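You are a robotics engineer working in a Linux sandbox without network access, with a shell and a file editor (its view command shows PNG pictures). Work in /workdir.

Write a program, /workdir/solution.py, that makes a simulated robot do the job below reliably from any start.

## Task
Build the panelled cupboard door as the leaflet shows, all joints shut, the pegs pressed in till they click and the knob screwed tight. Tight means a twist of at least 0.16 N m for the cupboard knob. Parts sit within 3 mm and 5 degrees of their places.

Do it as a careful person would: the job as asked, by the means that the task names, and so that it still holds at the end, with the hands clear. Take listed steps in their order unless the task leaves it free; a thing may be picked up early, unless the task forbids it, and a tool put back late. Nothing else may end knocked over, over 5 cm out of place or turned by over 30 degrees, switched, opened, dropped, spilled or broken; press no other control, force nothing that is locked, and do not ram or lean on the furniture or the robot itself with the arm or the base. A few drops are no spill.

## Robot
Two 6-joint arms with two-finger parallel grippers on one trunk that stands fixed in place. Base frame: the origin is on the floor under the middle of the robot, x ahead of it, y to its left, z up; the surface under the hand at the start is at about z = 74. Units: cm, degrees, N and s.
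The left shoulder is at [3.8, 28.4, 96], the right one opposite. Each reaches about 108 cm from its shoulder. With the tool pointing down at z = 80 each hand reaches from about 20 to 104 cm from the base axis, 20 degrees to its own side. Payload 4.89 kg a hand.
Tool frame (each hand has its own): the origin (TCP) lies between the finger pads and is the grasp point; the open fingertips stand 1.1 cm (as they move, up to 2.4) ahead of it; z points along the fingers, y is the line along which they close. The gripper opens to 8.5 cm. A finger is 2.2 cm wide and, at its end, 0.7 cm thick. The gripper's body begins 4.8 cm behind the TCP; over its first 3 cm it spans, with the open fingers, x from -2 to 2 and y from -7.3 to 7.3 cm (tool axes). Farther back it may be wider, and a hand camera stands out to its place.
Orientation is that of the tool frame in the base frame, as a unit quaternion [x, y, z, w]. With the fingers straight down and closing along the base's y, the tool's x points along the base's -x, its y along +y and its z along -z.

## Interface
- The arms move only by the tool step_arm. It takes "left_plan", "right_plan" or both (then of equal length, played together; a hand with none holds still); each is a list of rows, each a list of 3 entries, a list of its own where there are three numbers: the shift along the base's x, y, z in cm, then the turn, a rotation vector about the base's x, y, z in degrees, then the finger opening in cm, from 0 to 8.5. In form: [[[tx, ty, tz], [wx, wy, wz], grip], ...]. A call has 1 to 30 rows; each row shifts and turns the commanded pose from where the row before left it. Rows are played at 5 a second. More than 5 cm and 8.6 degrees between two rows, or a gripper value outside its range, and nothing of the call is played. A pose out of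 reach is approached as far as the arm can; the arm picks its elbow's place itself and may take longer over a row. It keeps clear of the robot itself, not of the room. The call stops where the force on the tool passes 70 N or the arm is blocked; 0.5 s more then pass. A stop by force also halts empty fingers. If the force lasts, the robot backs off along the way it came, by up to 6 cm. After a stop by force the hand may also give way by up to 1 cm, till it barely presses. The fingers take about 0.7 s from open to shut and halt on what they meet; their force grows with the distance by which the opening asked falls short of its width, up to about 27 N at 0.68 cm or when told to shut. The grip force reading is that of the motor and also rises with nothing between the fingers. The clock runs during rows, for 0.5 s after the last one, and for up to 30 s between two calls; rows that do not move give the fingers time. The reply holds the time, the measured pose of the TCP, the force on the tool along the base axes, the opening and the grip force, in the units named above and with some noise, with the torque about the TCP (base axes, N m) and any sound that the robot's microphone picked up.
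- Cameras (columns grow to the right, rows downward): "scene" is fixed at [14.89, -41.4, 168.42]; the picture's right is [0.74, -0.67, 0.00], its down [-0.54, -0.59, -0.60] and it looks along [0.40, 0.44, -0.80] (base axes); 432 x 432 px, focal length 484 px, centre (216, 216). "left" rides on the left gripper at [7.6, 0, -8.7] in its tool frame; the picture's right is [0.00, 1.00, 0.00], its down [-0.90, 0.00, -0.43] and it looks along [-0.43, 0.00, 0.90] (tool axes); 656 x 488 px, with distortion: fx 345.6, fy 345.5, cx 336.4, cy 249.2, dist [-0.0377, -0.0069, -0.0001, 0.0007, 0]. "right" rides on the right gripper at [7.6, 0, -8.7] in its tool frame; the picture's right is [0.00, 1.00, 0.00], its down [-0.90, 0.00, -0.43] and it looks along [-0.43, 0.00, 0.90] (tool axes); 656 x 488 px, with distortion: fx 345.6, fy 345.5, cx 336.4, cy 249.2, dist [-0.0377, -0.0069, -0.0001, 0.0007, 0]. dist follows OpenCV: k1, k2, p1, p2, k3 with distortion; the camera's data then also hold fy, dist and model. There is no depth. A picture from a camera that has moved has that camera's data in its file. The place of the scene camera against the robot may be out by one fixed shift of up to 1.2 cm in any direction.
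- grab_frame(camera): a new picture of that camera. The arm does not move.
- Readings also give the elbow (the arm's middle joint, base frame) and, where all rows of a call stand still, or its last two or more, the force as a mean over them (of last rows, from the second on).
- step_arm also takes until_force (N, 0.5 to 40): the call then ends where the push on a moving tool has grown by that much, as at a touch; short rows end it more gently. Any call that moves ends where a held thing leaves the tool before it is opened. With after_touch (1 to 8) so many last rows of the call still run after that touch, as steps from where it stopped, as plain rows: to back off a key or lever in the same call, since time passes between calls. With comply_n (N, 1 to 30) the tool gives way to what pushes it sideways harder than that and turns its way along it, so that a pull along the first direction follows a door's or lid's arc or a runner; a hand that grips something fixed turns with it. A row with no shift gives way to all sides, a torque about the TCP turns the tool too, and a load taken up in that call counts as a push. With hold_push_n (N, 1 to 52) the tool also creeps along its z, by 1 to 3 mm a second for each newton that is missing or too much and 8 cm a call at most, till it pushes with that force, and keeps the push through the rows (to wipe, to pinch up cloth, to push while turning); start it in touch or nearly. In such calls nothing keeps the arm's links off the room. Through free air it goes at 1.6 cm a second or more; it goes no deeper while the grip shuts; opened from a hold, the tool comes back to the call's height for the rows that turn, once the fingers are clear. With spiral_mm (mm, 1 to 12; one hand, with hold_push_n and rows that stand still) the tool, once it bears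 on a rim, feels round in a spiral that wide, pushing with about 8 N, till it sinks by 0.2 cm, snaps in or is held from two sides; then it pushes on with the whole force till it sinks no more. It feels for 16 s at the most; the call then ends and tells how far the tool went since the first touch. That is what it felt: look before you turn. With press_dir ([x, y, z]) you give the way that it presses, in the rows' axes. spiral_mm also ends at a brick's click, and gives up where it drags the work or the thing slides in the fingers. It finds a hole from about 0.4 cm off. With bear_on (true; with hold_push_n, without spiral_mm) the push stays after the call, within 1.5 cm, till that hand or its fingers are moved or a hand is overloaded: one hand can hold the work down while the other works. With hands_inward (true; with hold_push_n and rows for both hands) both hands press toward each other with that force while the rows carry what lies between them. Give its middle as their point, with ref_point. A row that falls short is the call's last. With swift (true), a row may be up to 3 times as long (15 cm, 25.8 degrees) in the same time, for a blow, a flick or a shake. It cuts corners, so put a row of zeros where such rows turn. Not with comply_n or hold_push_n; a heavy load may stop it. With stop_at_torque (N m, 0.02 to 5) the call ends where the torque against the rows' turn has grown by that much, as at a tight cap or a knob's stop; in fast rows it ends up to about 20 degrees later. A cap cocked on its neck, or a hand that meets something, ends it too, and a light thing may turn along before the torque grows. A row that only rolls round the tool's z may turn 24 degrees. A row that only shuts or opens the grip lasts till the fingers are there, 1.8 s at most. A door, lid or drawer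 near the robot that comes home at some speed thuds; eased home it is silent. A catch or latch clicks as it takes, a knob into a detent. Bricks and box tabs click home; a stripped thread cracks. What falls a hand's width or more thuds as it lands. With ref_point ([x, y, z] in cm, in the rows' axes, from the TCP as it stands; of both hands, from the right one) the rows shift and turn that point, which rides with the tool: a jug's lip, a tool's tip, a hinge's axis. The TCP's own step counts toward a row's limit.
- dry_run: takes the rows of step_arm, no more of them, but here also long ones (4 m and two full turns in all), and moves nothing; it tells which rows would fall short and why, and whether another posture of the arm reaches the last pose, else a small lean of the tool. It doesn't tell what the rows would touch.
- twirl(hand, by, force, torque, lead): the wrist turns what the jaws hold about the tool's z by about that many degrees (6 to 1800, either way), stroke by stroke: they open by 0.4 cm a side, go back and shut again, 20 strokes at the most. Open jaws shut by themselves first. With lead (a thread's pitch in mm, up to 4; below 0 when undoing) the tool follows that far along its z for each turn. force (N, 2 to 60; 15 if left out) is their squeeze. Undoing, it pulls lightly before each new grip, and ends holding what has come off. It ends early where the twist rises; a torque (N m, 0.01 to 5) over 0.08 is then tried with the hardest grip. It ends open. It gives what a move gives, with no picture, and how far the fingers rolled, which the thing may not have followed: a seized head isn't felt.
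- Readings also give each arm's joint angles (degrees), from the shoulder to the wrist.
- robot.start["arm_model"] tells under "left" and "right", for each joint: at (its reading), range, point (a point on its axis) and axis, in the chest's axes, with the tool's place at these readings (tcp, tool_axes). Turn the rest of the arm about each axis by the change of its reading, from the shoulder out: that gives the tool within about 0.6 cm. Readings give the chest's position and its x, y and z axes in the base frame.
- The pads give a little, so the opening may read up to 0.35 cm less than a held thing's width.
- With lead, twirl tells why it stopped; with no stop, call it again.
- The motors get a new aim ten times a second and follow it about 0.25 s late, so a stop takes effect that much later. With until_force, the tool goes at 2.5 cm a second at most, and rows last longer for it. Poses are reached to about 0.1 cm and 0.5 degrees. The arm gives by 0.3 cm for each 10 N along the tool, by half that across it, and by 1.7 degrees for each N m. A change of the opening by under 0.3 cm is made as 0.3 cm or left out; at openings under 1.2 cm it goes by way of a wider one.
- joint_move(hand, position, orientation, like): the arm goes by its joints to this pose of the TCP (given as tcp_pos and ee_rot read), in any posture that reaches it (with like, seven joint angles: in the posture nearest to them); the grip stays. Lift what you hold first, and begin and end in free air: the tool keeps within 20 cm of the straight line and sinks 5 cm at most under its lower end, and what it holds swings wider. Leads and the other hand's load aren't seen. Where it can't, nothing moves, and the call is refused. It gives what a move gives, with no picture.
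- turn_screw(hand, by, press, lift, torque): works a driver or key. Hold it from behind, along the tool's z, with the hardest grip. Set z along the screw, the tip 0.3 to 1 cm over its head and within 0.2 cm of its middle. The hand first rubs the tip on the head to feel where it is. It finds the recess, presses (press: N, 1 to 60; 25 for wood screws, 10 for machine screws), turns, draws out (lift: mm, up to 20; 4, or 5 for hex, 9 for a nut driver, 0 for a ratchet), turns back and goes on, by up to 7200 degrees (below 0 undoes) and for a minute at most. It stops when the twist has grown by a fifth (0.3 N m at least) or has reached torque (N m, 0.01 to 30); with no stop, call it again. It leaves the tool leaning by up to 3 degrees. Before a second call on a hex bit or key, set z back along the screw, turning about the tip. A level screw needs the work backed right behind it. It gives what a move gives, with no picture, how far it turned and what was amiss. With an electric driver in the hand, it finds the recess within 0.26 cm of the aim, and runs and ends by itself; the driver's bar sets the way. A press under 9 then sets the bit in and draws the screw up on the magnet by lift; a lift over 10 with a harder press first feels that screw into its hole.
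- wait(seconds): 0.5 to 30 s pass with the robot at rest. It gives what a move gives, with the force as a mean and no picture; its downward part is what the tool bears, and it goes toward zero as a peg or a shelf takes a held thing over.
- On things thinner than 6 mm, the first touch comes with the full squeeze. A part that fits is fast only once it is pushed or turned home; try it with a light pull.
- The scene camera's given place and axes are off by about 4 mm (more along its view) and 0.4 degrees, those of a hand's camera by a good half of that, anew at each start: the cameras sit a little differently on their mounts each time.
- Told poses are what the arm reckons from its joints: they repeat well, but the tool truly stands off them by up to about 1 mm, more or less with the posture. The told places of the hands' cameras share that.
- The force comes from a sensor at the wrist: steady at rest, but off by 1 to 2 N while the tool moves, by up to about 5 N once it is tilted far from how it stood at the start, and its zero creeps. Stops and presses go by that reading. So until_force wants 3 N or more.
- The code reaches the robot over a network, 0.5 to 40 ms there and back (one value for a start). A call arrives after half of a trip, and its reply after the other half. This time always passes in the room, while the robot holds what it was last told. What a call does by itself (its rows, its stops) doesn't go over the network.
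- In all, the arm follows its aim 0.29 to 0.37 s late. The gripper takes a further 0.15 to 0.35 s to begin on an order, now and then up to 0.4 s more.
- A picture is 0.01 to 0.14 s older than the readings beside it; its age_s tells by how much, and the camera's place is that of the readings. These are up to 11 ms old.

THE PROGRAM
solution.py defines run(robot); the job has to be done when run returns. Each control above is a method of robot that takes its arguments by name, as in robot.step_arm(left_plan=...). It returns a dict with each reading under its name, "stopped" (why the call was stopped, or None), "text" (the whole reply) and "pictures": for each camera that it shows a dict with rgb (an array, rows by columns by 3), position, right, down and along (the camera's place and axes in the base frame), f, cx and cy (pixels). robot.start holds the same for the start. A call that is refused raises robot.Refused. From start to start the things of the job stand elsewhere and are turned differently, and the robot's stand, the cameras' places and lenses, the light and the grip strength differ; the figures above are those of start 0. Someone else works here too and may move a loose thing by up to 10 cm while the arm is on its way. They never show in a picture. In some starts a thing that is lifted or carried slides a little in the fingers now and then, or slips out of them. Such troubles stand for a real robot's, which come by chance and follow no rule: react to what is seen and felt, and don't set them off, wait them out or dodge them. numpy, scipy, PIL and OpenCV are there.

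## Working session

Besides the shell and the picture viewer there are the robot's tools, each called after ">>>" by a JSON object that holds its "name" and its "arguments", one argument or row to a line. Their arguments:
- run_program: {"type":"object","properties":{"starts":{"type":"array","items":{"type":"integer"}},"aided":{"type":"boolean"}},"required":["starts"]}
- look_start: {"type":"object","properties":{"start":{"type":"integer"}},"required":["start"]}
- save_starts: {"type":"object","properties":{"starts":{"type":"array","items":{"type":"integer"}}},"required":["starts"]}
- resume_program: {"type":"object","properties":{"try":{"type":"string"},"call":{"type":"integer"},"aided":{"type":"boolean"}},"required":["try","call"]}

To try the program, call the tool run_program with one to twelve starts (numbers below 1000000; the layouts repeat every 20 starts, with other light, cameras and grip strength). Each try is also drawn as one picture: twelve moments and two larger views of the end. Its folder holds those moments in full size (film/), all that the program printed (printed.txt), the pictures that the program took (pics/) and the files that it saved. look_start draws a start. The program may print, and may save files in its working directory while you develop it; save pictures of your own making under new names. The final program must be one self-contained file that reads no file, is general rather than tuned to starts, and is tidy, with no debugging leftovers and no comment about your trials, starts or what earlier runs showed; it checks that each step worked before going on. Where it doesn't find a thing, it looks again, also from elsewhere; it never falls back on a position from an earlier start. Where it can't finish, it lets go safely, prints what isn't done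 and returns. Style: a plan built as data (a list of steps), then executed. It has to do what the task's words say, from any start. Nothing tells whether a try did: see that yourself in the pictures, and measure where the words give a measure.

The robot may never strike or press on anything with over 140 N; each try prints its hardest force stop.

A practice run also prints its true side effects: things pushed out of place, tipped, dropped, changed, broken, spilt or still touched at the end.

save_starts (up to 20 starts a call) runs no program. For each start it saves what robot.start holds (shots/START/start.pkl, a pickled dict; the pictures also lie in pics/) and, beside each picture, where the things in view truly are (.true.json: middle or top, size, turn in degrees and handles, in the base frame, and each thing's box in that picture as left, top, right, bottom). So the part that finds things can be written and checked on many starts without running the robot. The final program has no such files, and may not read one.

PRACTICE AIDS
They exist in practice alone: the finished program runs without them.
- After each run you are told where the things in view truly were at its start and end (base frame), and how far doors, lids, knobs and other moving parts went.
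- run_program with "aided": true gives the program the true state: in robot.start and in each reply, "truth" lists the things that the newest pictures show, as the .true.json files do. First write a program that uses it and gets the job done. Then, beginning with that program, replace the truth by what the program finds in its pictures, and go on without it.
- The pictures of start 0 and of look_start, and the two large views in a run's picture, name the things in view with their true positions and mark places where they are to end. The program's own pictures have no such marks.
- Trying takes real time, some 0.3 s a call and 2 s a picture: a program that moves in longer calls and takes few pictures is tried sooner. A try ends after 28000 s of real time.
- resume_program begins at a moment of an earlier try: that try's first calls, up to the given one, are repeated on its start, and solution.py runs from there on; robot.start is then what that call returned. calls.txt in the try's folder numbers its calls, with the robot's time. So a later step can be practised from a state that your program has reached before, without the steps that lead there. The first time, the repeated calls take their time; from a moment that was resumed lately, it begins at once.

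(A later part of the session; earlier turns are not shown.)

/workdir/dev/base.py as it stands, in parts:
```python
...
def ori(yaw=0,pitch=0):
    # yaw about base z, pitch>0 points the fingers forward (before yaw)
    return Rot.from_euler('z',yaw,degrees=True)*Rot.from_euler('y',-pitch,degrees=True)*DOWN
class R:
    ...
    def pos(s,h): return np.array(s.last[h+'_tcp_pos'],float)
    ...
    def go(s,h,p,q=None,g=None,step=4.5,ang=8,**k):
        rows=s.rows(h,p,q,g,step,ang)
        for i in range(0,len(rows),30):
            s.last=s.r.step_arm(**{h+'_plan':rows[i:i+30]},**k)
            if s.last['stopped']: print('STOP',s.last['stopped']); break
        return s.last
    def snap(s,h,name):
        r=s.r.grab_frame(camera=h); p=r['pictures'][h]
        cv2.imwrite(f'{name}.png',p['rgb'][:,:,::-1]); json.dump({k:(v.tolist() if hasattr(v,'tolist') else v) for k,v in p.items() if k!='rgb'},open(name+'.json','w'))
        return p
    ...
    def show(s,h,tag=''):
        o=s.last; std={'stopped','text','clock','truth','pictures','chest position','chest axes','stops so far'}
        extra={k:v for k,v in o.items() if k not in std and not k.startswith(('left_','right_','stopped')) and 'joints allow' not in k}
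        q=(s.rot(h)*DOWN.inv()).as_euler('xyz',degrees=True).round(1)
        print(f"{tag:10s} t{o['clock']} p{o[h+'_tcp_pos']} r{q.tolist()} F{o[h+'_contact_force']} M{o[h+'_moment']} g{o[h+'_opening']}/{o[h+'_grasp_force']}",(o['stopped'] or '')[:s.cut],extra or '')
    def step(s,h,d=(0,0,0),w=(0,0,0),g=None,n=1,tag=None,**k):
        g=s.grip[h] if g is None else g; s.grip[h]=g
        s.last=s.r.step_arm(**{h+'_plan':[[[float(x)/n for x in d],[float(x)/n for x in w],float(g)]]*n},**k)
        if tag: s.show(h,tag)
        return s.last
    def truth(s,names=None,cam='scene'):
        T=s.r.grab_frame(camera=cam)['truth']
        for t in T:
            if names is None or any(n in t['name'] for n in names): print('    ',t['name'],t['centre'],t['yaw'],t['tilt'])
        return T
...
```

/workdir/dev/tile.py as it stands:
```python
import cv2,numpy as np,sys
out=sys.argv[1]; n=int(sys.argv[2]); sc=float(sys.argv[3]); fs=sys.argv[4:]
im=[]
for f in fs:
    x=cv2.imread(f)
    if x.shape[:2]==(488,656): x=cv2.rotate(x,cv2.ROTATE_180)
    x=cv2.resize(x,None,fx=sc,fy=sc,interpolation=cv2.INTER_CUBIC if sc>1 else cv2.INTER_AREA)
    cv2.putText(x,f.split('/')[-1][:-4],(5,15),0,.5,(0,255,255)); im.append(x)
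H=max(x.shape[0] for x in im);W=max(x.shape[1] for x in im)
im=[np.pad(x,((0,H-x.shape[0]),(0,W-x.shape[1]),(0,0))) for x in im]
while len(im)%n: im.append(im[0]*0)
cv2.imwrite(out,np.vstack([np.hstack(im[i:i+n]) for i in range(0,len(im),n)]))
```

>>> {"name": "resume_program", "arguments": {
  "try": "runs/007_start0",
  "call": 3,
  "aided": true
}}

```text
start 0: the program ran to its end; ended at 16 s after 9 calls; force stops 0; side effects: none; picture: runs/008_start0/film.png
truly, at the start (base frame, cm): hinge stile middle [66.2, 3.6, 75.3], turned -44.0 degrees; knob stile middle [77.8, -35.7, 75.9], turned 172.0 degrees; end rail middle [53.2, 44.4, 75.3], turned -160.0 degrees; dark middle rail middle [68.7, 46.4, 75.3], turned 14.0 degrees; end rail middle [60.1, 26.5, 75.3], turned 104.0 degrees; raised panel middle [82.0, 42.6, 75.3], turned -178.0 degrees; raised panel middle [57.3, -20.9, 75.3], turned -111.0 degrees; joint peg middle [71.5, -14.1, 76.9], turned -99.0 degrees; joint peg middle [70.9, -17.6, 76.9], turned -99.0 degrees; joint peg middle [70.3, -21.2, 76.9], turned -99.0 degrees; joint peg middle [75.1, -14.7, 76.9], turned -99.0 degrees; joint peg middle [74.5, -18.2, 76.9], turned -99.0 degrees; joint peg middle [73.9, -21.8, 76.9], turned -99.0 degrees; cupboard knob middle [91.9, -24.3, 75.6], turned -133.0 degrees; joint peg block middle [72.7, -17.9, 75.0], turned -99.0 degrees; door leaflet middle [93.7, 2.4, 87.3], turned -93.0 degrees
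truly, at the end (base frame, cm): hinge stile middle [62.9, 4.6, 75.3], turned -44.0 degrees; knob stile middle [77.8, -35.7, 75.9], turned 172.0 degrees; end rail middle [53.2, 44.4, 75.3], turned -160.0 degrees; dark middle rail middle [68.7, 46.4, 75.3], turned 14.0 degrees; end rail middle [60.1, 26.5, 75.3], turned 104.0 degrees; raised panel middle [82.0, 42.6, 75.3], turned -178.0 degrees; raised panel middle [57.3, -20.9, 75.3], turned -111.0 degrees; joint peg middle [71.5, -14.1, 76.9], turned -99.0 degrees; joint peg middle [70.9, -17.6, 76.9], turned -99.0 degrees; joint peg middle [70.3, -21.2, 76.9], turned -99.0 degrees; joint peg middle [75.1, -14.7, 76.9], turned -99.0 degrees; joint peg middle [74.5, -18.2, 76.9], turned -99.0 degrees; joint peg middle [73.9, -21.8, 76.9], turned -99.0 degrees; cupboard knob middle [91.9, -24.3, 75.6], turned -133.0 degrees; door leaflet middle [93.7, 2.4, 87.3], turned -93.0 degrees; joint peg block middle [72.7, -17.9, 75.0], turned -99.0 degrees
start      t5.0 p[66.19, 3.57, 86.01] r[-0.0, 0.1, -44.2] F[-0.1, 0.2, 0.2] M[-0.02, -0.01, -0.02] g6.52/0.0  {'arm_model': {'left': {'at': [9.12, 19.27, 0.0, 85.43, 104.71, 90.0, 9.13], 'range': [[-170.0, 170.0], [-95.0, 112.0], [0.0, 0.0], [2.0, 164.0], [-66.0, 273.0], [-170.0, 170.0], [-175.0, 175.0]], 'point': [[6.0, 42.0, 0.0], [3.81, 28.37, 0.0], [3.81, 28.37, 0.0], [19.74, 39.09, 40.12], [57.17, 33.08, 30.18], [55.16, 20.54, 30.18], [65.04, 18.95, 20.18]], 'axis': [[0.0, 0.0, -1.0], [0.1585, 0.9874, 0.0], [0.0, 0.0, 0.0], [0.1585, 0.9874, 0.0], [-0.1585, -0.9874, 0.0], [0.9874, -0.1585, 0.0002], [-0.0002, 0.0, 1.0]], 'slides': [False, False, False, False, False, False, False], 'tcp': [65.04, 18.95, 5.97], 'tool_axes': [[-1.0, -0.0002, -0.0002], [-0.0002, 1.0, 0.0], [0.0002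, 0.0, -1.0]]}, 'right': {'at': [-2.71, 9.26, 0.0, 96.28, 105.55, 89.96, -2.73], 'range': [[-170.0, 170.0], [-95.0, 112.0], [0.0, 0.0], [2.0, 164.0], [-66.0, 273.0], [-170.0, 170.0], [-175.0, 175.0]], 'point': [[6.0, -42.0, 0.0], [6.65, -28.22, 0.0], [6.65, -28.22, 0.0], [12.87, -41.62, 41.95], [50.59, -43.41, 31.44], [51.19, -30.72, 31.44], [61.18, -31.19, 21.44]], 'axis': [[0.0, 0.0, 1.0], [0.0472, 0.9989, 0.0], [0.0, 0.0, 0.0], [0.0472, 0.9989, 0.0], [-0.0472, -0.9989, 0.0], [-0.9989, 0.0472, -0.0001], [0.0001, 0.0006, -1.0]], 'slides': [False, False, False, False, False, False, False], 'tcp': [61.18, -31.18, 7.24], 'tool_axes': [[-1.0, -0.0005, -0.0001], [-0.0005, 1.0, 0.0006], [0.0001, 0.0006, -1.0]]}}}
     hinge stile [66.2, 3.6, 75.3] -44.0 0
down       t6.9 p[66.06, 3.52, 78.15] r[-1.4, -0.1, -44.2] F[-7.8, -0.6, 20.5] M[-0.51, 0.66, -0.26] g6.92/9.5  
     hinge stile [60.9, 2.6, 75.3] -46.0 0
grip       t12.6 p[66.32, 3.73, 77.64] r[0.2, -0.3, -43.7] F[2.5, 2.1, 6.9] M[0.09, -0.01, -0.05] g2.56/14.8  
     hinge stile [63.1, 4.8, 75.3] -43.0 0
lift       t13.9 p[66.14, 3.64, 84.07] r[-0.0, -0.3, -43.7] F[-0.2, 0.0, -0.2] M[0.0, -0.02, -0.03] g0.0/19.0  
pening: 8.52
right_grasp_force: 0.0
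right_joint angles: [-21.6, -8.3, 0.0, 111.4, 103.0, 90.0, -21.7]
right_elbow: [0.5, -39.11, 138.11]
left joints allow a turn about the tool's z of: [150.0, -190.0]
chest position: [0.01, 0.01, 95.99]
chest axes: [[1.0, 0.0, 0.0], [0.0, 1.0, 0.0], [0.0, 0.0, 1.0]]
     hinge stile [62.9, 4.6, 75.3] -44.0 0
carry      t15.9 p[77.52, 7.03, 83.97] r[-0.1, 0.2, -90.2] F[-0.6, -0.3, 0.4] M[0.04, -0.12, -0.02] g0.0/19.5  
     hinge stile [62.9, 4.6, 75.3] -44.0 0
```

```bash
cd /workdir; sed -i "s/'stops so far'}/'stops so far','arm_model'}/" dev/base.py; cat >> dev/base.py <<'E'
_log=open('log.txt','w')
def print(*a):
    _log.write(' '.join(str(x) for x in a)+'\n'); _log.flush()
E
cat dev/base.py > solution.py; cat >> solution.py <<'E'
def run(robot):
    r=R(robot); h='left'; Y=7.05
    r.go('right',[50,-45,105],ori())
    def pick(h,name,x,y,yaw,z,g):
        p=r.pos(h); r.go(h,[p[0],p[1],86],None); r.go(h,[x,y,86],ori(yaw),g)
        for i in range(4):
            r.go(h,[x,y,79.7],ori(yaw),step=2)
            t=min((t for t in robot.grab_frame(camera='scene')['truth'] if name in t['name']),key=lambda t:np.hypot(t['centre'][0]-x,t['centre'][1]-y))
            if np.hypot(t['centre'][0]-x,t['centre'][1]-y)<.2: break
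            print('moved',t); x,y=t['centre'][:2]
            if name=='hinge': yaw=t['yaw']
        r.go(h,[x,y,z],ori(yaw),step=.5,until_force=6); r.step(h,g=0,tag=name); r.step(h,[0,0,84-z],n=3)
    def place(h,x,y,yaw,z):
        r.go(h,[x,y,84],ori(yaw)); r.go(h,[x,y,z+.5],ori(yaw)); r.go(h,[x,y,z+.4],ori(yaw)); r.step(h,[0,0,-1.0],n=7,until_force=4,tag='down')
    pick(h,'hinge',66.2,3.6,-44,77.3,6.5); place(h,77.5,Y,-90,77.3); r.step(h,g=6); r.step(h,[0,0,5],n=2)
    r.go(h,[72.5,7,82],ori(0),0); r.go(h,[72.5,7,77.2]); r.step(h,[6,0,0],n=20,until_force=15,tag='push'); r.step(h,[-1,0,0]); r.step(h,[0,0,8],n=2)
    Y=r.truth(['hinge'])[0]['centre'][1]
    for x,y,yaw,slot in [(60.1,26.5,14,12.5),(68.7,46.4,-76,0),(53.2,44.4,-70,-12.5)]:
        pick(h,'rail',x,y,yaw,77,6); place(h,67.6,Y+slot,0,77); r.step(h,[5,0,0],n=15,until_force=15,tag='rail in'); r.step(h,g=5.5); r.step(h,[0,0,6],n=2)
    r.truth(['hinge','rail'])
    def panel(h,x,y,yaw,slot):
        pick(h,'panel',x,y,yaw,77.97,7); place(h,55.3,Y+slot,0,77.97); r.snap(h,'panel_down')
        for i in range(7): r.step(h,[2,0,0],n=5,until_force=15,tag='in')
        for i in range(6): 
            r.step(h,[.4,0,0],n=2,until_force=15,tag='in')
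            if r.last['stopped']: break
        r.snap(h,'panel_in'); r.step(h,g=6.2,tag='open'); r.step(h,[0,0,8],n=2)
    panel(h,82,42.6,-88,6.25)
    r.go(h,[55,45,100],ori()); h='right'
    panel(h,57.3,-20.9,-21,-6.25)
    r.truth(['hinge','rail','panel'])
    pick(h,'knob stile',77.8,-35.7,-8,77.3,6.5); place(h,58.6,Y,-90,77.3); r.step(h,g=5.5); r.step(h,[0,0,5],n=2)
    r.go(h,[54,Y,82],ori(0),0); r.go(h,[54,Y,77.2])
    for i in range(16):
        r.step(h,[.5,0,0],n=2,tag='kst')
        if r.last['right_contact_force'][0]<-25: break
    r.step(h,[-2,0,0]); r.step(h,[0,0,12],n=3); r.go(h,[68,Y,94],ori(0),8.5); r.snap(h,'frame'); r.truth(['stile','rail','panel'])
    r.go(h,[68,-10,90],ori(0),2.5)
E
```

```text
(no output)
```

>>> {"name": "run_program", "arguments": {
  "starts": [0],
  "aided": true
}}

```text
start 0: the program ran to its end; ended at 217 s after 156 calls; force stops 0; side effects: none; picture: runs/009_start0/film.png
truly, at the start (base frame, cm): hinge stile middle [66.2, 3.6, 75.3], turned -44.0 degrees; knob stile middle [77.8, -35.7, 75.9], turned 172.0 degrees; end rail middle [53.2, 44.4, 75.3], turned -160.0 degrees; dark middle rail middle [68.7, 46.4, 75.3], turned 14.0 degrees; end rail middle [60.1, 26.5, 75.3], turned 104.0 degrees; raised panel middle [82.0, 42.6, 75.3], turned -178.0 degrees; raised panel middle [57.3, -20.9, 75.3], turned -111.0 degrees; joint peg middle [71.5, -14.1, 76.9], turned -99.0 degrees; joint peg middle [70.9, -17.6, 76.9], turned -99.0 degrees; joint peg middle [70.3, -21.2, 76.9], turned -99.0 degrees; joint peg middle [75.1, -14.7, 76.9], turned -99.0 degrees; joint peg middle [74.5, -18.2, 76.9], turned -99.0 degrees; joint peg middle [73.9, -21.8, 76.9], turned -99.0 degrees;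 cupboard knob middle [91.9, -24.3, 75.6], turned -133.0 degrees; joint peg block middle [72.7, -17.9, 75.0], turned -99.0 degrees; door leaflet middle [93.7, 2.4, 87.3], turned -93.0 degrees
truly, at the end (base frame, cm): hinge stile middle [79.5, 7.0, 75.3], turned -90.0 degrees; knob stile middle [63.1, 7.0, 75.9], turned 90.0 degrees; end rail middle [71.3, -5.5, 75.3], turned -90.0 degrees; dark middle rail middle [71.3, 7.0, 75.3], turned 90.0 degrees; end rail middle [71.3, 19.5, 75.3], turned 90.0 degrees; raised panel middle [71.4, 13.3, 75.3], turned -90.0 degrees; raised panel middle [71.4, 0.7, 75.3], turned -90.0 degrees; joint peg middle [71.5, -14.1, 76.9], turned -99.0 degrees; joint peg middle [70.9, -17.6, 76.9], turned -99.0 degrees; joint peg middle [70.3, -21.2, 76.9], turned -99.0 degrees; joint peg middle [75.1, -14.7, 76.9], turned -99.0 degrees; joint peg middle [74.5, -18.2, 76.9], turned -99.0 degrees; joint peg middle [73.9, -21.8, 76.9], turned -99.0 degrees; cupboard knob middle [91.9, -24.3, 75.6], turned -133.0 degrees; joint peg block middle [72.7, -17.9, 75.0], turned -99.0 degrees; door leaflet middle [93.7, 2.4, 87.3], turned -93.0 degrees
```

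```bash
cd /workdir; d=$(ls -d runs/*_start0 | tail -1); cat $d/log.txt| sed 's/stopped in row.*/STOP/' | cut -c1-130; tail -2 $d/calls.txt; python3 dev/tile.py view/b.png 3 1 $d/{panel_down,panel_in,frame}.png
```

```text
hinge      t10.3 p[66.21, 3.63, 77.4] r[0.1, 0.0, -44.3] F[-0.4, 0.3, 0.8] M[0.01, 0.0, -0.01] g4.4/26.7  
down       t17.0 p[77.5, 7.02, 77.41] r[0.1, 0.1, -90.2] F[0.0, 0.1, -1.4] M[-0.03, 0.04, 0.0] g4.4/26.9 STOP
push       t27.2 p[76.18, 6.95, 77.28] r[0.0, 0.3, 0.0] F[-1.1, 0.3, 0.6] M[-0.03, -0.06, -0.02] g0.0/17.1 STOP
     hinge stile [79.5, 7.0, 75.3] -90.0 0
rail       t37.4 p[60.07, 26.51, 77.03] r[0.0, 0.1, 13.8] F[-0.2, 0.2, 0.5] M[-0.02, -0.09, 0.0] g4.0/26.6  
down       t43.8 p[67.66, 19.55, 77.03] r[0.0, 0.1, 0.2] F[-0.6, 0.2, 1.4] M[0.01, -0.08, 0.02] g4.0/27.1 STOP
rail in    t47.2 p[71.28, 19.55, 77.03] r[0.1, 0.5, 0.0] F[-1.1, 0.3, 0.7] M[0.06, 0.04, -0.03] g3.96/26.8 STOP
rail       t58.5 p[68.6, 46.42, 77.0] r[0.0, 0.0, -76.0] F[-0.8, -0.5, 0.9] M[-0.05, -0.07, -0.02] g3.96/26.2  
down       t66.1 p[67.65, 7.02, 77.02] r[0.1, -0.1, -0.1] F[-0.3, 0.1, 0.3] M[-0.01, -0.11, -0.01] g3.96/27.1 STOP
rail in    t69.5 p[71.27, 7.02, 77.02] r[-0.1, -0.1, 0.2] F[-1.7, 0.1, 0.0] M[0.05, -0.01, -0.09] g3.96/26.6 STOP
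rail       t80.7 p[53.29, 44.41, 76.96] r[0.4, -0.2, -69.8] F[-1.0, -0.2, 0.8] M[-0.11, -0.1, -0.02] g4.0/26.8  
down       t90.1 p[67.63, -5.61, 77.51] r[-0.2, -0.2, 0.2] F[-0.6, 0.4, 0.5] M[-0.05, -0.05, -0.01] g4.0/26.2 STOP
rail in    t93.5 p[71.37, -5.54, 77.5] r[0.1, 0.7, 0.1] F[-1.3, -0.2, -0.2] M[-0.03, 0.16, -0.09] g4.0/26.4 STOP
     hinge stile [79.5, 7.0, 75.3] -90.0 0
     end rail [71.3, -5.5, 75.3] -90.0 0
     dark middle rail [71.3, 7.0, 75.3] 90.0 0
     end rail [71.3, 19.5, 75.3] 90.0 0
panel      t104.9 p[82.05, 42.56, 77.98] r[-0.2, 0.1, -88.2] F[-1.6, -0.5, 1.6] M[-0.1, -0.13, -0.05] g5.48/26.7  
down       t112.4 p[55.32, 13.22, 78.36] r[0.0, 0.0, 0.3] F[-1.3, 0.1, 0.7] M[-0.01, -0.14, 0.01] g5.48/27.0 STOP
in         t114.2 p[57.31, 13.27, 78.32] r[0.1, 0.1, 0.3] F[-1.5, -0.3, 0.7] M[0.14, -0.06, -0.03] g5.48/26.9  
in         t115.8 p[59.33, 13.23, 78.32] r[0.1, 0.1, 0.3] F[-1.4, -0.1, -1.1] M[0.0, -0.18, -0.01] g5.48/26.8  
in         t117.5 p[61.29, 13.23, 78.36] r[0.1, 0.1, 0.3] F[-0.7, -0.5, -1.6] M[0.05, -0.11, -0.02] g5.48/26.6  
in         t119.2 p[63.32, 13.3, 78.35] r[0.1, 0.1, 0.3] F[-1.0, -0.1, 0.0] M[0.03, -0.02, -0.01] g5.48/26.7  
in         t120.8 p[65.29, 13.25, 78.35] r[0.1, 0.1, 0.3] F[-1.2, 0.1, -1.8] M[-0.02, -0.18, -0.02] g5.48/26.6  
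in         t122.5 p[67.38, 13.26, 78.34] r[0.1, 0.1, 0.3] F[-1.2, -0.4, -0.5] M[0.06, -0.17, -0.01] g5.48/27.0  
in         t124.2 p[69.3, 13.26, 78.38] r[0.1, 0.1, 0.3] F[-0.8, -0.3, -1.0] M[0.03, -0.12, -0.02] g5.48/26.9  
in         t125.3 p[69.7, 13.27, 78.36] r[0.1, 0.1, 0.3] F[-0.9, -0.7, -1.2] M[0.09, -0.12, -0.01] g5.48/26.9  
in         t126.3 p[70.14, 13.27, 78.32] r[0.1, -0.0, 0.3] F[-1.5, 0.1, -0.2] M[0.03, -0.07, -0.01] g5.48/27.0  
in         t127.4 p[70.49, 13.29, 78.33] r[0.1, 0.1, 0.3] F[-0.8, -0.2, -1.5] M[0.03, -0.12, -0.01] g5.48/26.9  
in         t128.5 p[70.91, 13.27, 78.34] r[0.1, 0.1, 0.3] F[-1.1, -0.1, -0.9] M[0.01, -0.15, 0.0] g5.48/26.8  
in         t129.6 p[71.31, 13.27, 78.34] r[0.1, 0.1, 0.3] F[-1.5, 0.0, 0.1] M[0.01, -0.06, 0.03] g5.48/27.1  
in         t130.6 p[71.51, 13.29, 78.33] r[0.1, 0.3, 0.0] F[-6.7, 1.4, 0.1] M[0.0, -0.07, -0.12] g5.48/26.8  
open       t132.4 p[71.51, 13.29, 78.32] r[0.1, 0.2, 0.0] F[-1.0, 0.0, 0.0] M[0.01, -0.15, 0.0] g6.24/0.1  
panel      t144.4 p[57.28, -20.89, 77.97] r[0.2, 0.3, -21.3] F[-0.8, -0.3, 1.5] M[-0.04, -0.03, 0.01] g5.52/26.8  
down       t151.9 p[55.31, 0.73, 77.98] r[0.2, 0.2, 0.2] F[0.7, 0.0, 0.5] M[0.03, 0.09, 0.0] g5.52/26.6 STOP
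in         t153.6 p[57.31, 0.69, 77.96] r[0.2, 0.2, 0.2] F[-0.9, -0.1, 1.2] M[0.05, 0.04, 0.05] g5.52/26.1  
in         t156.2 p[59.29, 0.77, 77.95] r[0.2, 0.2, 0.3] F[0.3, -0.5, -0.5] M[0.02, 0.03, 0.02] g5.48/26.7  
in         t157.8 p[61.27, 0.77, 77.95] r[0.2, 0.3, 0.2] F[0.0, 0.0, 0.3] M[-0.04, 0.08, 0.0] g5.48/26.6  
in         t159.5 p[63.25, 0.77, 77.94] r[0.2, 0.3, 0.2] F[-0.2, 0.2, 0.1] M[-0.01, 0.1, -0.02] g5.48/26.1  
in         t161.2 p[65.25, 0.8, 77.92] r[0.2, 0.2, 0.2] F[-0.5, -0.1, -0.6] M[0.03, -0.02, 0.0] g5.48/26.3  
in         t162.9 p[67.32, 0.79, 77.91] r[0.2, 0.2, 0.2] F[-0.1, -0.4, 0.1] M[-0.02, 0.08, 0.05] g5.48/26.5  
in         t164.5 p[69.26, 0.8, 77.92] r[0.2, 0.3, 0.2] F[-0.8, 0.0, 0.1] M[-0.03, -0.08, 0.0] g5.48/26.5  
in         t165.6 p[69.65, 0.81, 77.92] r[0.2, 0.2, 0.2] F[-0.1, -0.2, 0.7] M[-0.11, 0.11, 0.02] g5.48/26.4  
in         t166.7 p[70.02, 0.75, 77.93] r[0.2, 0.2, 0.2] F[-1.3, 0.3, 1.1] M[-0.06, 0.08, -0.03] g5.48/26.3  
in         t167.8 p[70.5, 0.82, 77.94] r[0.2, 0.2, 0.2] F[-0.2, 0.1, -0.3] M[0.0, -0.01, 0.03] g5.48/26.6  
in         t168.8 p[70.84, 0.8, 77.91] r[0.2, 0.2, 0.2] F[-0.4, 0.2, -0.6] M[-0.01, -0.03, 0.02] g5.48/26.4  
in         t169.9 p[71.29, 0.77, 77.93] r[0.2, 0.2, 0.2] F[-0.6, 0.1, 0.8] M[-0.01, 0.13, -0.03] g5.48/26.2  
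in         t171.0 p[71.35, 0.79, 77.91] r[0.2, 0.3, 0.0] F[-8.9, -1.4, 2.7] M[0.0, 0.05, -0.17] g5.48/26.7  
open       t172.7 p[71.35, 0.79, 77.91] r[0.2, 0.3, 0.0] F[-0.1, 0.0, 0.5] M[0.0, 0.02, 0.0] g6.24/0.1  
     hinge stile [79.5, 7.0, 75.3] -90.0 0
     end rail [71.3, -5.5, 75.3] -90.0 0
     dark middle rail [71.3, 7.1, 75.3] 90.0 0
     end rail [71.3, 19.5, 75.3] 90.0 0
     raised panel [71.4, 13.3, 75.3] -90.0 0
     raised panel [71.4, 0.7, 75.3] -90.0 0
knob stile t182.3 p[77.83, -35.65, 77.31] r[0.1, 0.1, -8.3] F[0.6, 0.4, 0.5] M[-0.06, 0.09, 0.03] g4.4/27.0  
down       t190.0 p[58.61, 6.98, 77.53] r[-0.2, 0.0, -89.8] F[0.2, 0.1, -1.3] M[-0.03, 0.04, 0.02] g4.4/27.0 STOP
kst        t197.6 p[54.49, 7.0, 77.22] r[0.1, -0.1, -0.3] F[-0.2, 0.1, 0.3] M[-0.05, -0.02, 0.01] g0.0/21.9  
kst        t198.7 p[54.98, 7.06, 77.21] r[0.1, -0.1, -0.3] F[0.4, 0.5, 0.3] M[-0.08, 0.08, 0.01] g0.0/22.3  
kst        t199.7 p[55.47, 7.05, 77.22] r[0.1, 0.0, -0.3] F[-0.2, 0.6, 0.5] M[-0.08, 0.09, 0.0] g0.0/22.1  
kst        t200.8 p[55.99, 7.09, 77.23] r[0.1, 0.0, -0.3] F[0.1, 0.2, 0.3] M[-0.05, 0.04, 0.0] g0.0/21.1  
kst        t201.9 p[56.5, 7.05, 77.25] r[0.1, -0.1, -0.3] F[-0.3, 0.3, 0.5] M[-0.04, 0.06, 0.01] g0.0/21.9  
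kst        t202.9 p[56.99, 7.02, 77.24] r[0.1, -0.1, -0.3] F[-0.2, 0.1, 0.3] M[-0.02, 0.0, 0.02] g0.0/21.7  
kst        t204.0 p[57.5, 7.06, 77.27] r[0.1, -0.1, -0.3] F[0.0, 0.3, 0.3] M[-0.07, 0.04, 0.0] g0.0/18.6  
kst        t205.1 p[57.96, 7.07, 77.28] r[0.1, -0.1, -0.3] F[0.0, 0.3, 0.3] M[-0.05, 0.04, 0.0] g0.0/17.2  
kst        t206.2 p[58.49, 7.11, 77.24] r[0.1, 0.0, -0.3] F[-0.6, 0.1, 0.7] M[-0.05, 0.02, 0.01] g0.0/21.6  
kst        t207.2 p[58.98, 7.07, 77.29] r[0.1, -0.1, -0.3] F[-0.4, -0.3, 0.2] M[0.04, 0.01, 0.01] g0.0/21.6  
kst        t208.3 p[59.5, 7.04, 77.21] r[0.1, 0.0, -0.3] F[-0.8, 0.1, 0.5] M[-0.03, 0.06, 0.03] g0.0/17.2  
kst        t209.4 p[59.81, 7.09, 77.21] r[0.1, 0.1, -0.2] F[-6.1, 1.0, 1.5] M[-0.05, 0.1, 0.04] g0.0/16.9  
kst        t210.4 p[59.83, 7.09, 77.22] r[-0.0, 0.7, -0.1] F[-19.2, -2.1, 4.5] M[-0.03, 0.14, -0.02] g0.0/16.9  
kst        t211.5 p[59.84, 7.09, 77.23] r[-0.1, 1.3, -0.1] F[-34.5, -4.7, 8.5] M[0.0, 0.2, -0.05] g0.0/16.8  
     hinge stile [79.5, 7.0, 75.3] -90.0 0
     knob stile [63.1, 7.0, 75.9] 90.0 0
     end rail [71.3, -5.5, 75.3] -90.0 0
     dark middle rail [71.3, 7.0, 75.3] 90.0 0
     end rail [71.3, 19.5, 75.3] 90.0 0
     raised panel [71.4, 13.3, 75.3] -90.0 0
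     raised panel [71.4, 0.7, 75.3] -90.0 0
155 215.0 s grab_frame
156 217.2 s step_arm
```

View /workdir/view/b.png

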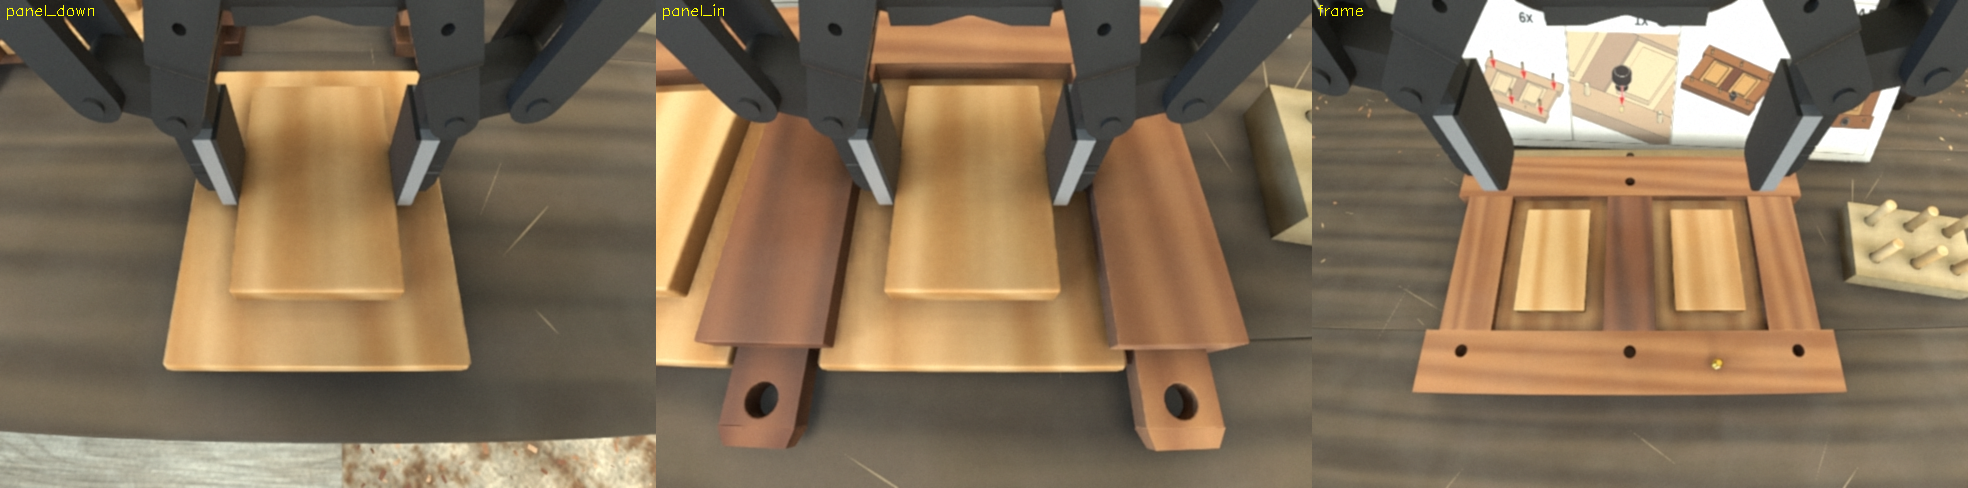

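```bash
cd /workdir; cat dev/base.py > solution.py; cat >> solution.py <<'E'
def run(robot):
    r=R(robot); h='right'; Y=7.02; r.cut=400
    def fine(p,q):
        r.go(h,p,q); r.go(h,p,q)
    def pick(x,y,z=80.2):
        r.go(h,[x,y,84],ori(0),2.6); fine([x,y,82.2],ori(0)); r.snap(h,'peg_hover'); r.go(h,[x,y,z],ori(0),step=.5,until_force=6); r.step(h,g=0,tag='peg'); r.snap(h,'peg_grip'); r.step(h,[0,0,84.5-z],n=4,tag='lift')
    pick(71.5,-14.1); r.snap(h,'peg_held')
    r.go(h,[78.8,Y-12.5,84.5],ori(0)); fine([78.8,Y-12.5,82.5],ori(0)); r.snap(h,'peg_over'); r.show(h,'over')
    for i in range(16):
        r.step(h,[0,0,-.25],n=2,tag='in')
        if r.last['right_contact_force'][2]>40: break
    r.snap(h,'peg_in'); r.step(h,g=2.5); r.step(h,[0,0,5],n=2); r.truth(['joint peg'],h)
    pick(70.9,-17.6)
    r.go(h,[63.8,Y-12.5,84.5],ori(0)); fine([63.8+.1,Y-12.5,82.5],ori(0)); r.show(h,'over +1mm')
    for i in range(5):
        r.step(h,[0,0,-.2],n=2,tag='in')
        if r.last['right_contact_force'][2]>8: break
    r.step(h,n=5,hold_push_n=30,spiral_mm=3,tag='spiral'); print(r.last['text'][-500:])
    r.step(h,g=2.5); r.step(h,[0,0,5],n=2); r.truth(['joint peg'],h)
    pick(70.3,-21.2)
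    r.go(h,[63.8,Y,84.5],ori(0)); fine([63.8,Y+.25,82.5],ori(0)); r.show(h,'over +2.5mm')
    r.step(h,[0,0,-1.5],n=10,until_force=5,tag='touch')
    r.step(h,n=5,hold_push_n=30,spiral_mm=4,tag='spiral')
    r.step(h,g=2.5); r.step(h,[0,0,5],n=2); r.truth(['joint peg'],h)
    r.go(h,[91.9,-24.3,86],ori(0),5); fine([91.9,-24.3,80],ori(0)); r.snap(h,'knob_hover'); r.go(h,[91.9,-24.3,78.0],ori(0),step=.5,until_force=6); r.step(h,g=0,tag='knob'); r.step(h,[0,0,7],n=3,tag='lift'); r.snap(h,'knob_held')
    r.go(h,[75,-20,86],ori(0)); r.go(h,[63.0,Y-6.25,86],ori(0)); fine([63.0,Y-6.25,82.4],ori(0)); r.snap(h,'knob_over')
E
```

```text
(no output)
```

>>> {"name": "resume_program", "arguments": {
  "try": "runs/009_start0",
  "call": 156,
  "aided": true
}}

```text
start 0: the program ran to its end; ended at 338 s after 82 calls; force stops 2, the hardest at 80 N; side effects: none; picture: runs/010_start0/film.png
truly, at the start (base frame, cm): hinge stile middle [66.2, 3.6, 75.3], turned -44.0 degrees; knob stile middle [77.8, -35.7, 75.9], turned 172.0 degrees; end rail middle [53.2, 44.4, 75.3], turned -160.0 degrees; dark middle rail middle [68.7, 46.4, 75.3], turned 14.0 degrees; end rail middle [60.1, 26.5, 75.3], turned 104.0 degrees; raised panel middle [82.0, 42.6, 75.3], turned -178.0 degrees; raised panel middle [57.3, -20.9, 75.3], turned -111.0 degrees; joint peg middle [71.5, -14.1, 76.9], turned -99.0 degrees; joint peg middle [70.9, -17.6, 76.9], turned -99.0 degrees; joint peg middle [70.3, -21.2, 76.9], turned -99.0 degrees; joint peg middle [75.1, -14.7, 76.9], turned -99.0 degrees; joint peg middle [74.5, -18.2, 76.9], turned -99.0 degrees; joint peg middle [73.9, -21.8, 76.9], turned -99.0 degrees; cupboard knob middle [91.9, -24.3, 75.6], turned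 -133.0 degrees; joint peg block middle [72.7, -17.9, 75.0], turned -99.0 degrees; door leaflet middle [93.7, 2.4, 87.3], turned -93.0 degrees
truly, at the end (base frame, cm): hinge stile middle [79.5, 7.1, 75.3], turned -90.0 degrees; knob stile middle [62.7, 7.3, 75.9], turned 91.0 degrees; end rail middle [71.2, -5.3, 75.3], turned -91.0 degrees; dark middle rail middle [71.0, 7.2, 75.3], turned 89.0 degrees; end rail middle [71.3, 19.7, 75.3], turned 89.0 degrees; raised panel middle [71.3, 13.4, 75.3], turned -90.0 degrees; raised panel middle [71.3, 1.0, 75.3], turned -90.0 degrees; joint peg middle [78.8, -5.4, 76.6], turned -104.0 degrees; joint peg middle [63.7, -5.2, 76.6], turned -100.0 degrees; joint peg middle [63.5, 7.3, 76.6], turned -100.0 degrees; joint peg middle [75.0, -14.7, 76.9], turned -99.0 degrees; joint peg middle [74.5, -18.2, 76.9], turned -99.0 degrees; joint peg middle [73.9, -21.8, 76.9], turned -99.0 degrees; cupboard knob middle [91.9, -24.3, 75.6], turned -133.0 degrees; joint peg block middle [72.7, -18.0, 75.0], turned -99.0 degrees; door leaflet middle [94.2, 0.9, 87.3], turned -87.0 degrees
```

```bash
cd /workdir; d=$(ls -d runs/*_start0 | tail -1); cat $d/log.txt | cut -c1-420; tail -2 $d/calls.txt; python3 dev/tile.py view/b.png 4 0.75 $d/{peg_hover,peg_grip,peg_held,peg_over,peg_in,knob_hover,knob_held,knob_over}.png
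```

```text
peg        t222.8 p[71.48, -14.11, 80.2] r[-0.5, -0.0, -0.3] F[1.1, 0.3, 0.8] M[-0.05, 0.17, 0.01] g0.88/26.8  
lift       t224.3 p[71.51, -14.11, 84.49] r[-0.5, -0.0, -0.3] F[0.3, 0.0, -0.1] M[-0.02, 0.07, -0.01] g0.88/26.7  
over       t227.5 p[78.84, -5.55, 82.46] r[-0.2, -0.3, 0.1] F[0.7, 0.2, 0.7] M[-0.05, 0.12, 0.01] g0.88/26.6  
in         t228.7 p[78.8, -5.53, 82.24] r[-0.1, -0.2, 0.1] F[0.4, 0.4, 0.7] M[-0.07, 0.08, -0.01] g0.88/26.5  
in         t229.7 p[78.81, -5.54, 82.04] r[-0.1, -0.2, 0.1] F[0.6, 0.4, 0.6] M[-0.08, 0.1, 0.02] g0.88/27.1  
in         t230.8 p[78.79, -5.5, 81.76] r[-0.1, -0.2, 0.1] F[0.5, 0.5, 1.2] M[0.01, 0.09, 0.02] g0.88/26.5  
in         t231.9 p[78.81, -5.51, 81.54] r[-0.1, -0.2, 0.1] F[0.3, 0.6, 1.0] M[-0.04, 0.11, 0.01] g0.88/26.9  
in         t233.0 p[78.79, -5.49, 81.32] r[-0.1, -0.2, 0.1] F[0.6, 0.6, 0.8] M[-0.1, 0.11, 0.02] g0.88/26.8  
in         t234.0 p[78.79, -5.51, 81.04] r[-0.2, -0.2, 0.1] F[0.7, 0.3, 0.3] M[-0.06, 0.13, 0.01] g0.88/26.9  
in         t235.1 p[78.79, -5.52, 80.83] r[-0.1, -0.3, 0.1] F[0.5, 0.2, 0.9] M[-0.02, 0.12, 0.01] g0.88/26.5  
in         t236.2 p[78.78, -5.5, 80.54] r[-0.1, -0.2, 0.1] F[0.7, 0.4, 0.9] M[-0.05, 0.15, 0.02] g0.88/27.0  
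in         t237.3 p[78.8, -5.51, 80.35] r[-0.1, -0.2, 0.1] F[0.8, 0.3, 0.6] M[-0.05, 0.14, 0.02] g0.88/27.0  
in         t238.3 p[78.8, -5.5, 80.13] r[-0.1, -0.2, 0.1] F[0.5, 0.8, 0.8] M[-0.11, 0.09, 0.01] g0.88/26.5  
in         t239.4 p[78.77, -5.51, 79.86] r[-0.1, -0.2, 0.1] F[0.7, 0.6, 1.0] M[-0.09, 0.12, 0.02] g0.88/26.8  
in         t240.5 p[78.77, -5.51, 79.84] r[-0.1, -0.3, 0.1] F[0.3, 0.3, 4.8] M[-0.1, 0.21, 0.02] g0.88/26.5  
in         t241.6 p[78.77, -5.5, 79.83] r[-0.2, -0.3, 0.0] F[-1.6, -0.3, 10.4] M[-0.12, 0.23, 0.01] g0.88/26.6  
in         t242.6 p[78.78, -5.49, 79.82] r[-0.1, -0.3, 0.0] F[-2.3, -0.6, 14.1] M[-0.12, 0.29, 0.0] g0.88/27.5  
in         t243.7 p[78.84, -5.46, 79.73] r[-0.2, -0.3, 0.0] F[-2.1, -0.9, 16.0] M[-0.08, 0.24, 0.02] g0.88/26.9  
in         t244.8 p[78.84, -5.47, 79.52] r[-0.0, -0.6, 0.1] F[-1.1, 0.4, 16.2] M[-0.06, 0.19, 0.0] g0.88/26.2  
     joint peg [78.8, -5.5, 76.6] -101.0 0
     joint peg [70.9, -17.6, 76.9] -99.0 0
     joint peg [70.3, -21.2, 76.9] -99.0 0
     joint peg [75.0, -14.7, 76.9] -99.0 0
     joint peg [74.5, -18.2, 76.9] -99.0 0
     joint peg [73.9, -21.8, 76.9] -99.0 0
     joint peg block [72.7, -17.9, 75.0] -99.0 0
peg        t254.0 p[70.92, -17.59, 80.16] r[0.1, 0.0, -0.3] F[1.2, 0.5, 0.6] M[-0.08, 0.22, 0.02] g0.88/26.3  
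lift       t255.5 p[70.9, -17.61, 84.5] r[0.1, 0.0, -0.3] F[0.8, 0.2, 0.0] M[-0.05, 0.15, 0.0] g0.88/26.8  
over +1mm  t258.7 p[63.91, -5.45, 82.53] r[-0.2, -0.5, 0.1] F[0.3, 0.0, 0.8] M[-0.01, 0.06, 0.01] g0.88/26.9  
in         t259.8 p[63.93, -5.46, 82.33] r[-0.2, -0.5, 0.1] F[0.1, 0.4, 0.6] M[-0.07, 0.03, 0.01] g0.88/26.9  
in         t260.9 p[63.94, -5.43, 82.11] r[-0.2, -0.5, 0.1] F[0.6, 0.4, 0.8] M[-0.07, 0.11, 0.01] g0.88/27.1  
in         t262.0 p[63.93, -5.44, 81.92] r[-0.2, -0.5, 0.1] F[0.7, 0.3, 0.8] M[-0.06, 0.13, 0.01] g0.88/26.5  
in         t263.0 p[63.9, -5.46, 81.75] r[-0.2, -0.3, 0.1] F[-0.1, 0.4, 1.7] M[-0.08, 0.12, 0.01] g0.88/26.3  
in         t264.1 p[63.89, -5.44, 81.54] r[-0.2, -0.3, 0.1] F[-0.4, 0.4, 2.0] M[-0.06, 0.17, 0.01] g0.88/26.7  
spiral     t282.6 p[63.85, -5.24, 79.63] r[0.3, -0.2, 0.5] F[-2.7, 3.4, 7.3] M[0.02, 0.17, 0.01] g0.88/27.3  {'the right tool went since the first touch': [-0.06, 0.21, -0.14]}
002]
right_contact_force: [-2.7, 3.4, 7.3]
right_mean force: [-0.21, 0.27, 8.08]
right_moment: [0.02, 0.17, 0.01]
right_opening: 0.88
right_grasp_force: 27.3
right_joint angles: [21.1, 39.4, 0.0, 90.4, 130.0, 89.8, 20.7]
right_elbow: [30.9, -31.59, 128.79]
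right joints allow a turn about the tool's z of: [150.0, -190.0]
the right tool went since the first touch: [-0.06, 0.21, -0.14]
chest position: [-0.01, 0.02, 95.99]
chest axes: [[1.0, 0.0, 0.0002], [0.0, 1.0, -0.0001], [-0.0002, 0.0001, 1.0]]
     joint peg [78.8, -5.5, 76.6] -102.0 0
     joint peg [63.8, -5.2, 76.6] -100.0 0
     joint peg [70.3, -21.2, 76.9] -99.0 0
     joint peg [75.0, -14.7, 76.9] -99.0 0
     joint peg [74.5, -18.2, 76.9] -99.0 0
     joint peg [73.9, -21.8, 76.9] -99.0 0
     joint peg block [72.7, -17.9, 75.0] -99.0 0
peg        t291.8 p[70.37, -21.23, 80.2] r[-0.2, -0.3, 0.0] F[1.2, -0.1, 1.2] M[0.05, 0.19, 0.02] g0.88/26.5  
lift       t293.3 p[70.37, -21.24, 84.47] r[-0.3, -0.3, 0.0] F[0.7, 0.1, 0.5] M[-0.02, 0.13, -0.02] g0.88/26.5  
over +2.5mm t298.0 p[63.87, 7.23, 82.48] r[-0.1, 0.1, -0.0] F[0.1, 0.1, 0.7] M[-0.03, 0.04, 0.02] g0.88/26.9  
touch      t300.7 p[63.79, 7.3, 80.98] r[0.3, -0.2, -0.0] F[-0.1, 0.8, 1.1] M[-0.12, 0.06, 0.0] g0.88/26.9  
spiral     t318.8 p[63.64, 7.34, 79.58] r[0.5, 0.2, 0.5] F[-4.1, 1.8, 8.5] M[0.0, 0.18, 0.01] g0.88/26.8  {'the right tool went since the first touch': [-0.14, 0.05, -0.23]}
     joint peg [78.8, -5.4, 76.6] -104.0 0
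     joint peg [63.7, -5.2, 76.6] -100.0 0
     joint peg [63.5, 7.3, 76.6] -100.0 0
     joint peg [75.0, -14.7, 76.9] -99.0 0
     joint peg [74.5, -18.2, 76.9] -99.0 0
     joint peg [73.9, -21.8, 76.9] -99.0 0
     joint peg block [72.7, -18.0, 75.0] -99.0 0
STOP stopped in row 2 (right hand): the force on the tool passed its limit at 80 N (the readings are from after the stop); the commanded pose is now the measured one
STOP stopped in row 2 (right hand): the force on the tool passed its limit at 73 N (the readings are from after the stop); the commanded pose is now the measured one
knob       t331.0 p[91.81, -24.19, 82.83] r[4.2, -3.4, 2.6] F[0.5, 0.6, 0.7] M[-0.1, 0.1, 0.02] g0.0/20.9  
lift       t332.3 p[91.82, -24.18, 89.85] r[4.2, -3.4, 2.6] F[0.7, 0.6, 0.6] M[-0.11, 0.13, 0.01] g0.0/20.8  
237 338.3 s step_arm
238 338.4 s grab_frame
```

View /workdir/view/b.png

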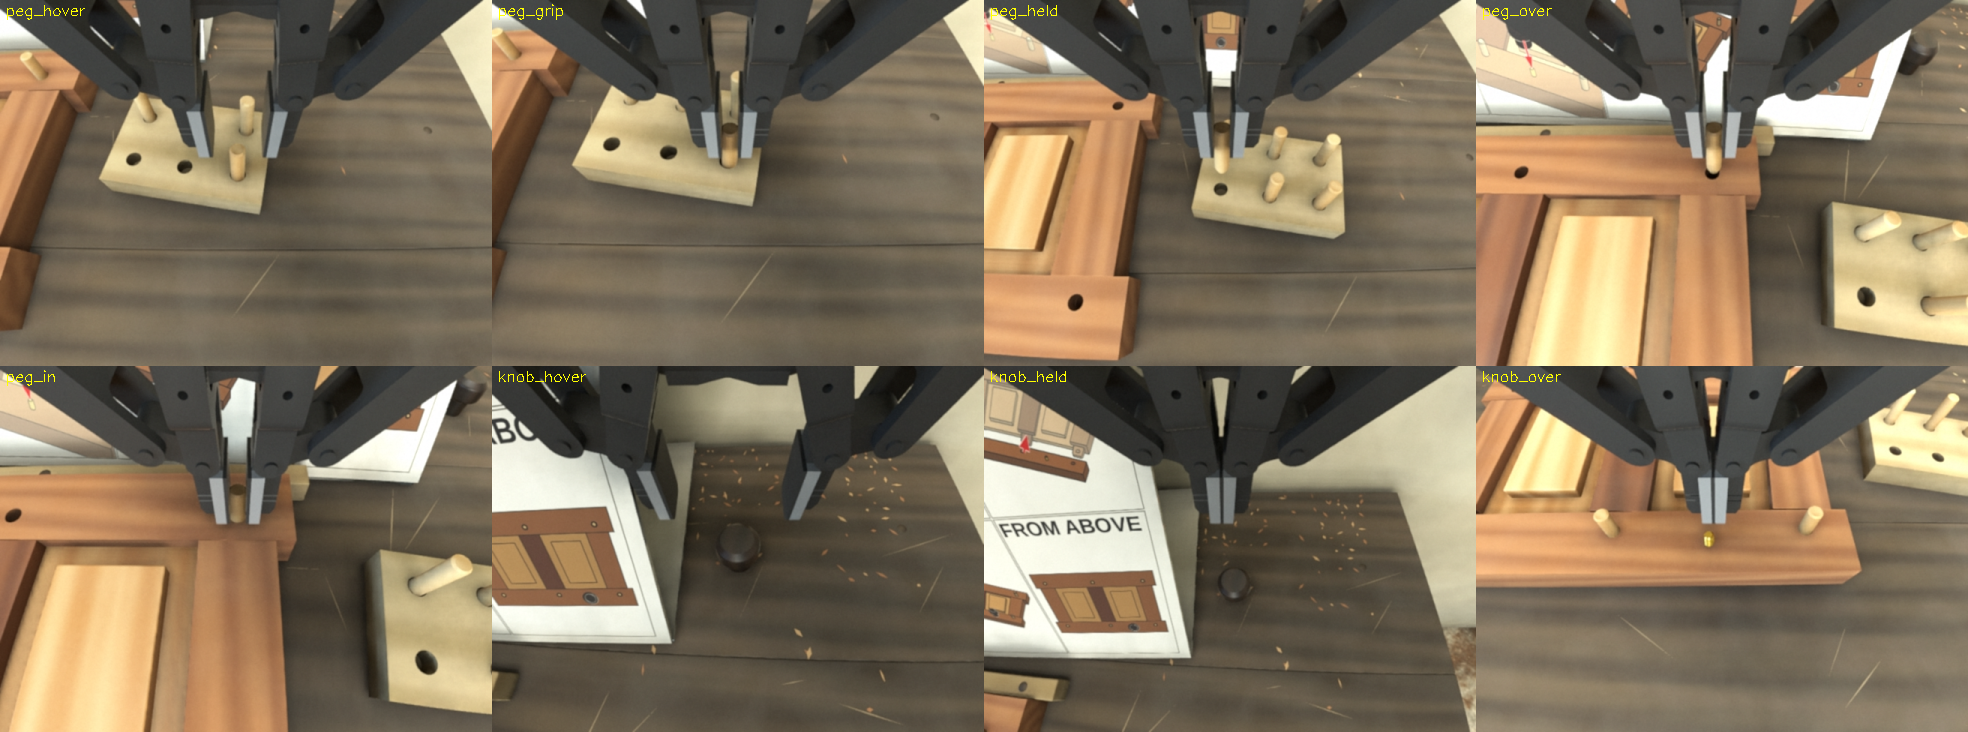

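```bash
cd /workdir; cat dev/base.py > solution.py; cat >> solution.py <<'E'
def run(robot):
    r=R(robot); h='right'; Y=7.02; r.cut=400
    def fine(p,q):
        r.go(h,p,q); r.go(h,p,q)
    def pick(x,y,z=80.2):
        r.go(h,[x,y,84],ori(0),2.6); fine([x,y,82.2],ori(0)); r.go(h,[x,y,z],ori(0),step=.5,until_force=6); r.step(h,g=0); r.step(h,[0,0,84.5-z],n=4)
    pick(71.5,-14.1)
    r.go(h,[63.8,Y,84.5],ori(0)); fine([63.8,Y,82.5],ori(0)); r.step(h,[0,0,-3.2],n=10,until_force=6,tag='in')
    r.step(h,g=2); r.step(h,[0,0,2.2],n=2); r.step(h,g=0); r.step(h,[0,0,-1.5],n=10,until_force=5,tag='touch')
    for i in range(12):
        r.step(h,[0,0,-.2],n=1,tag='press')
        if r.last['right_contact_force'][2]>50: break
    r.step(h,[0,0,5],n=2); r.truth(['joint peg'],h)
    pick(70.9,-17.6)
    r.go(h,[63.8,Y-12.5,84.5],ori(0)); fine([63.8,Y-12.5,82.5],ori(0)); r.step(h,[0,0,-3.2],n=10,until_force=6,tag='in')
    r.step(h,g=2); r.step(h,[0,0,2.2],n=2); r.step(h,g=0); r.step(h,[0,0,-4],n=20,until_force=40,tag='press'); print(r.last['text'][-400:])
    r.step(h,[0,0,5],n=2); r.truth(['joint peg'],h)
    r.go(h,[80,-26,88],ori(90),4.6); r.go(h,[91.9,-24.3,86],ori(90),until_force=8); r.show(h,'above'); r.go(h,[91.9,-24.3,80],ori(90),until_force=8); r.go(h,[91.9,-24.3,80],ori(90),until_force=8); r.snap(h,'knob_hover'); r.go(h,[91.9,-24.3,77.9],ori(90),step=.5,until_force=6); r.step(h,g=0,tag='knob'); r.step(h,[0,-2,7],n=3,tag='lift'); r.snap(h,'knob_held')
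    r.go(h,[75,-26,86],ori(90)); r.go(h,[63.0,Y-6.25,86],ori(0)); r.snap(h,'knob_high'); fine([63.05,Y-6.25,82.4],ori(0)); r.snap(h,'knob_over')
    r.step(h,[0,0,-2],n=14,until_force=5,tag='touch'); r.truth(['knob'],h); r.snap(h,'knob_on')
E
```

```text
(no output)
```

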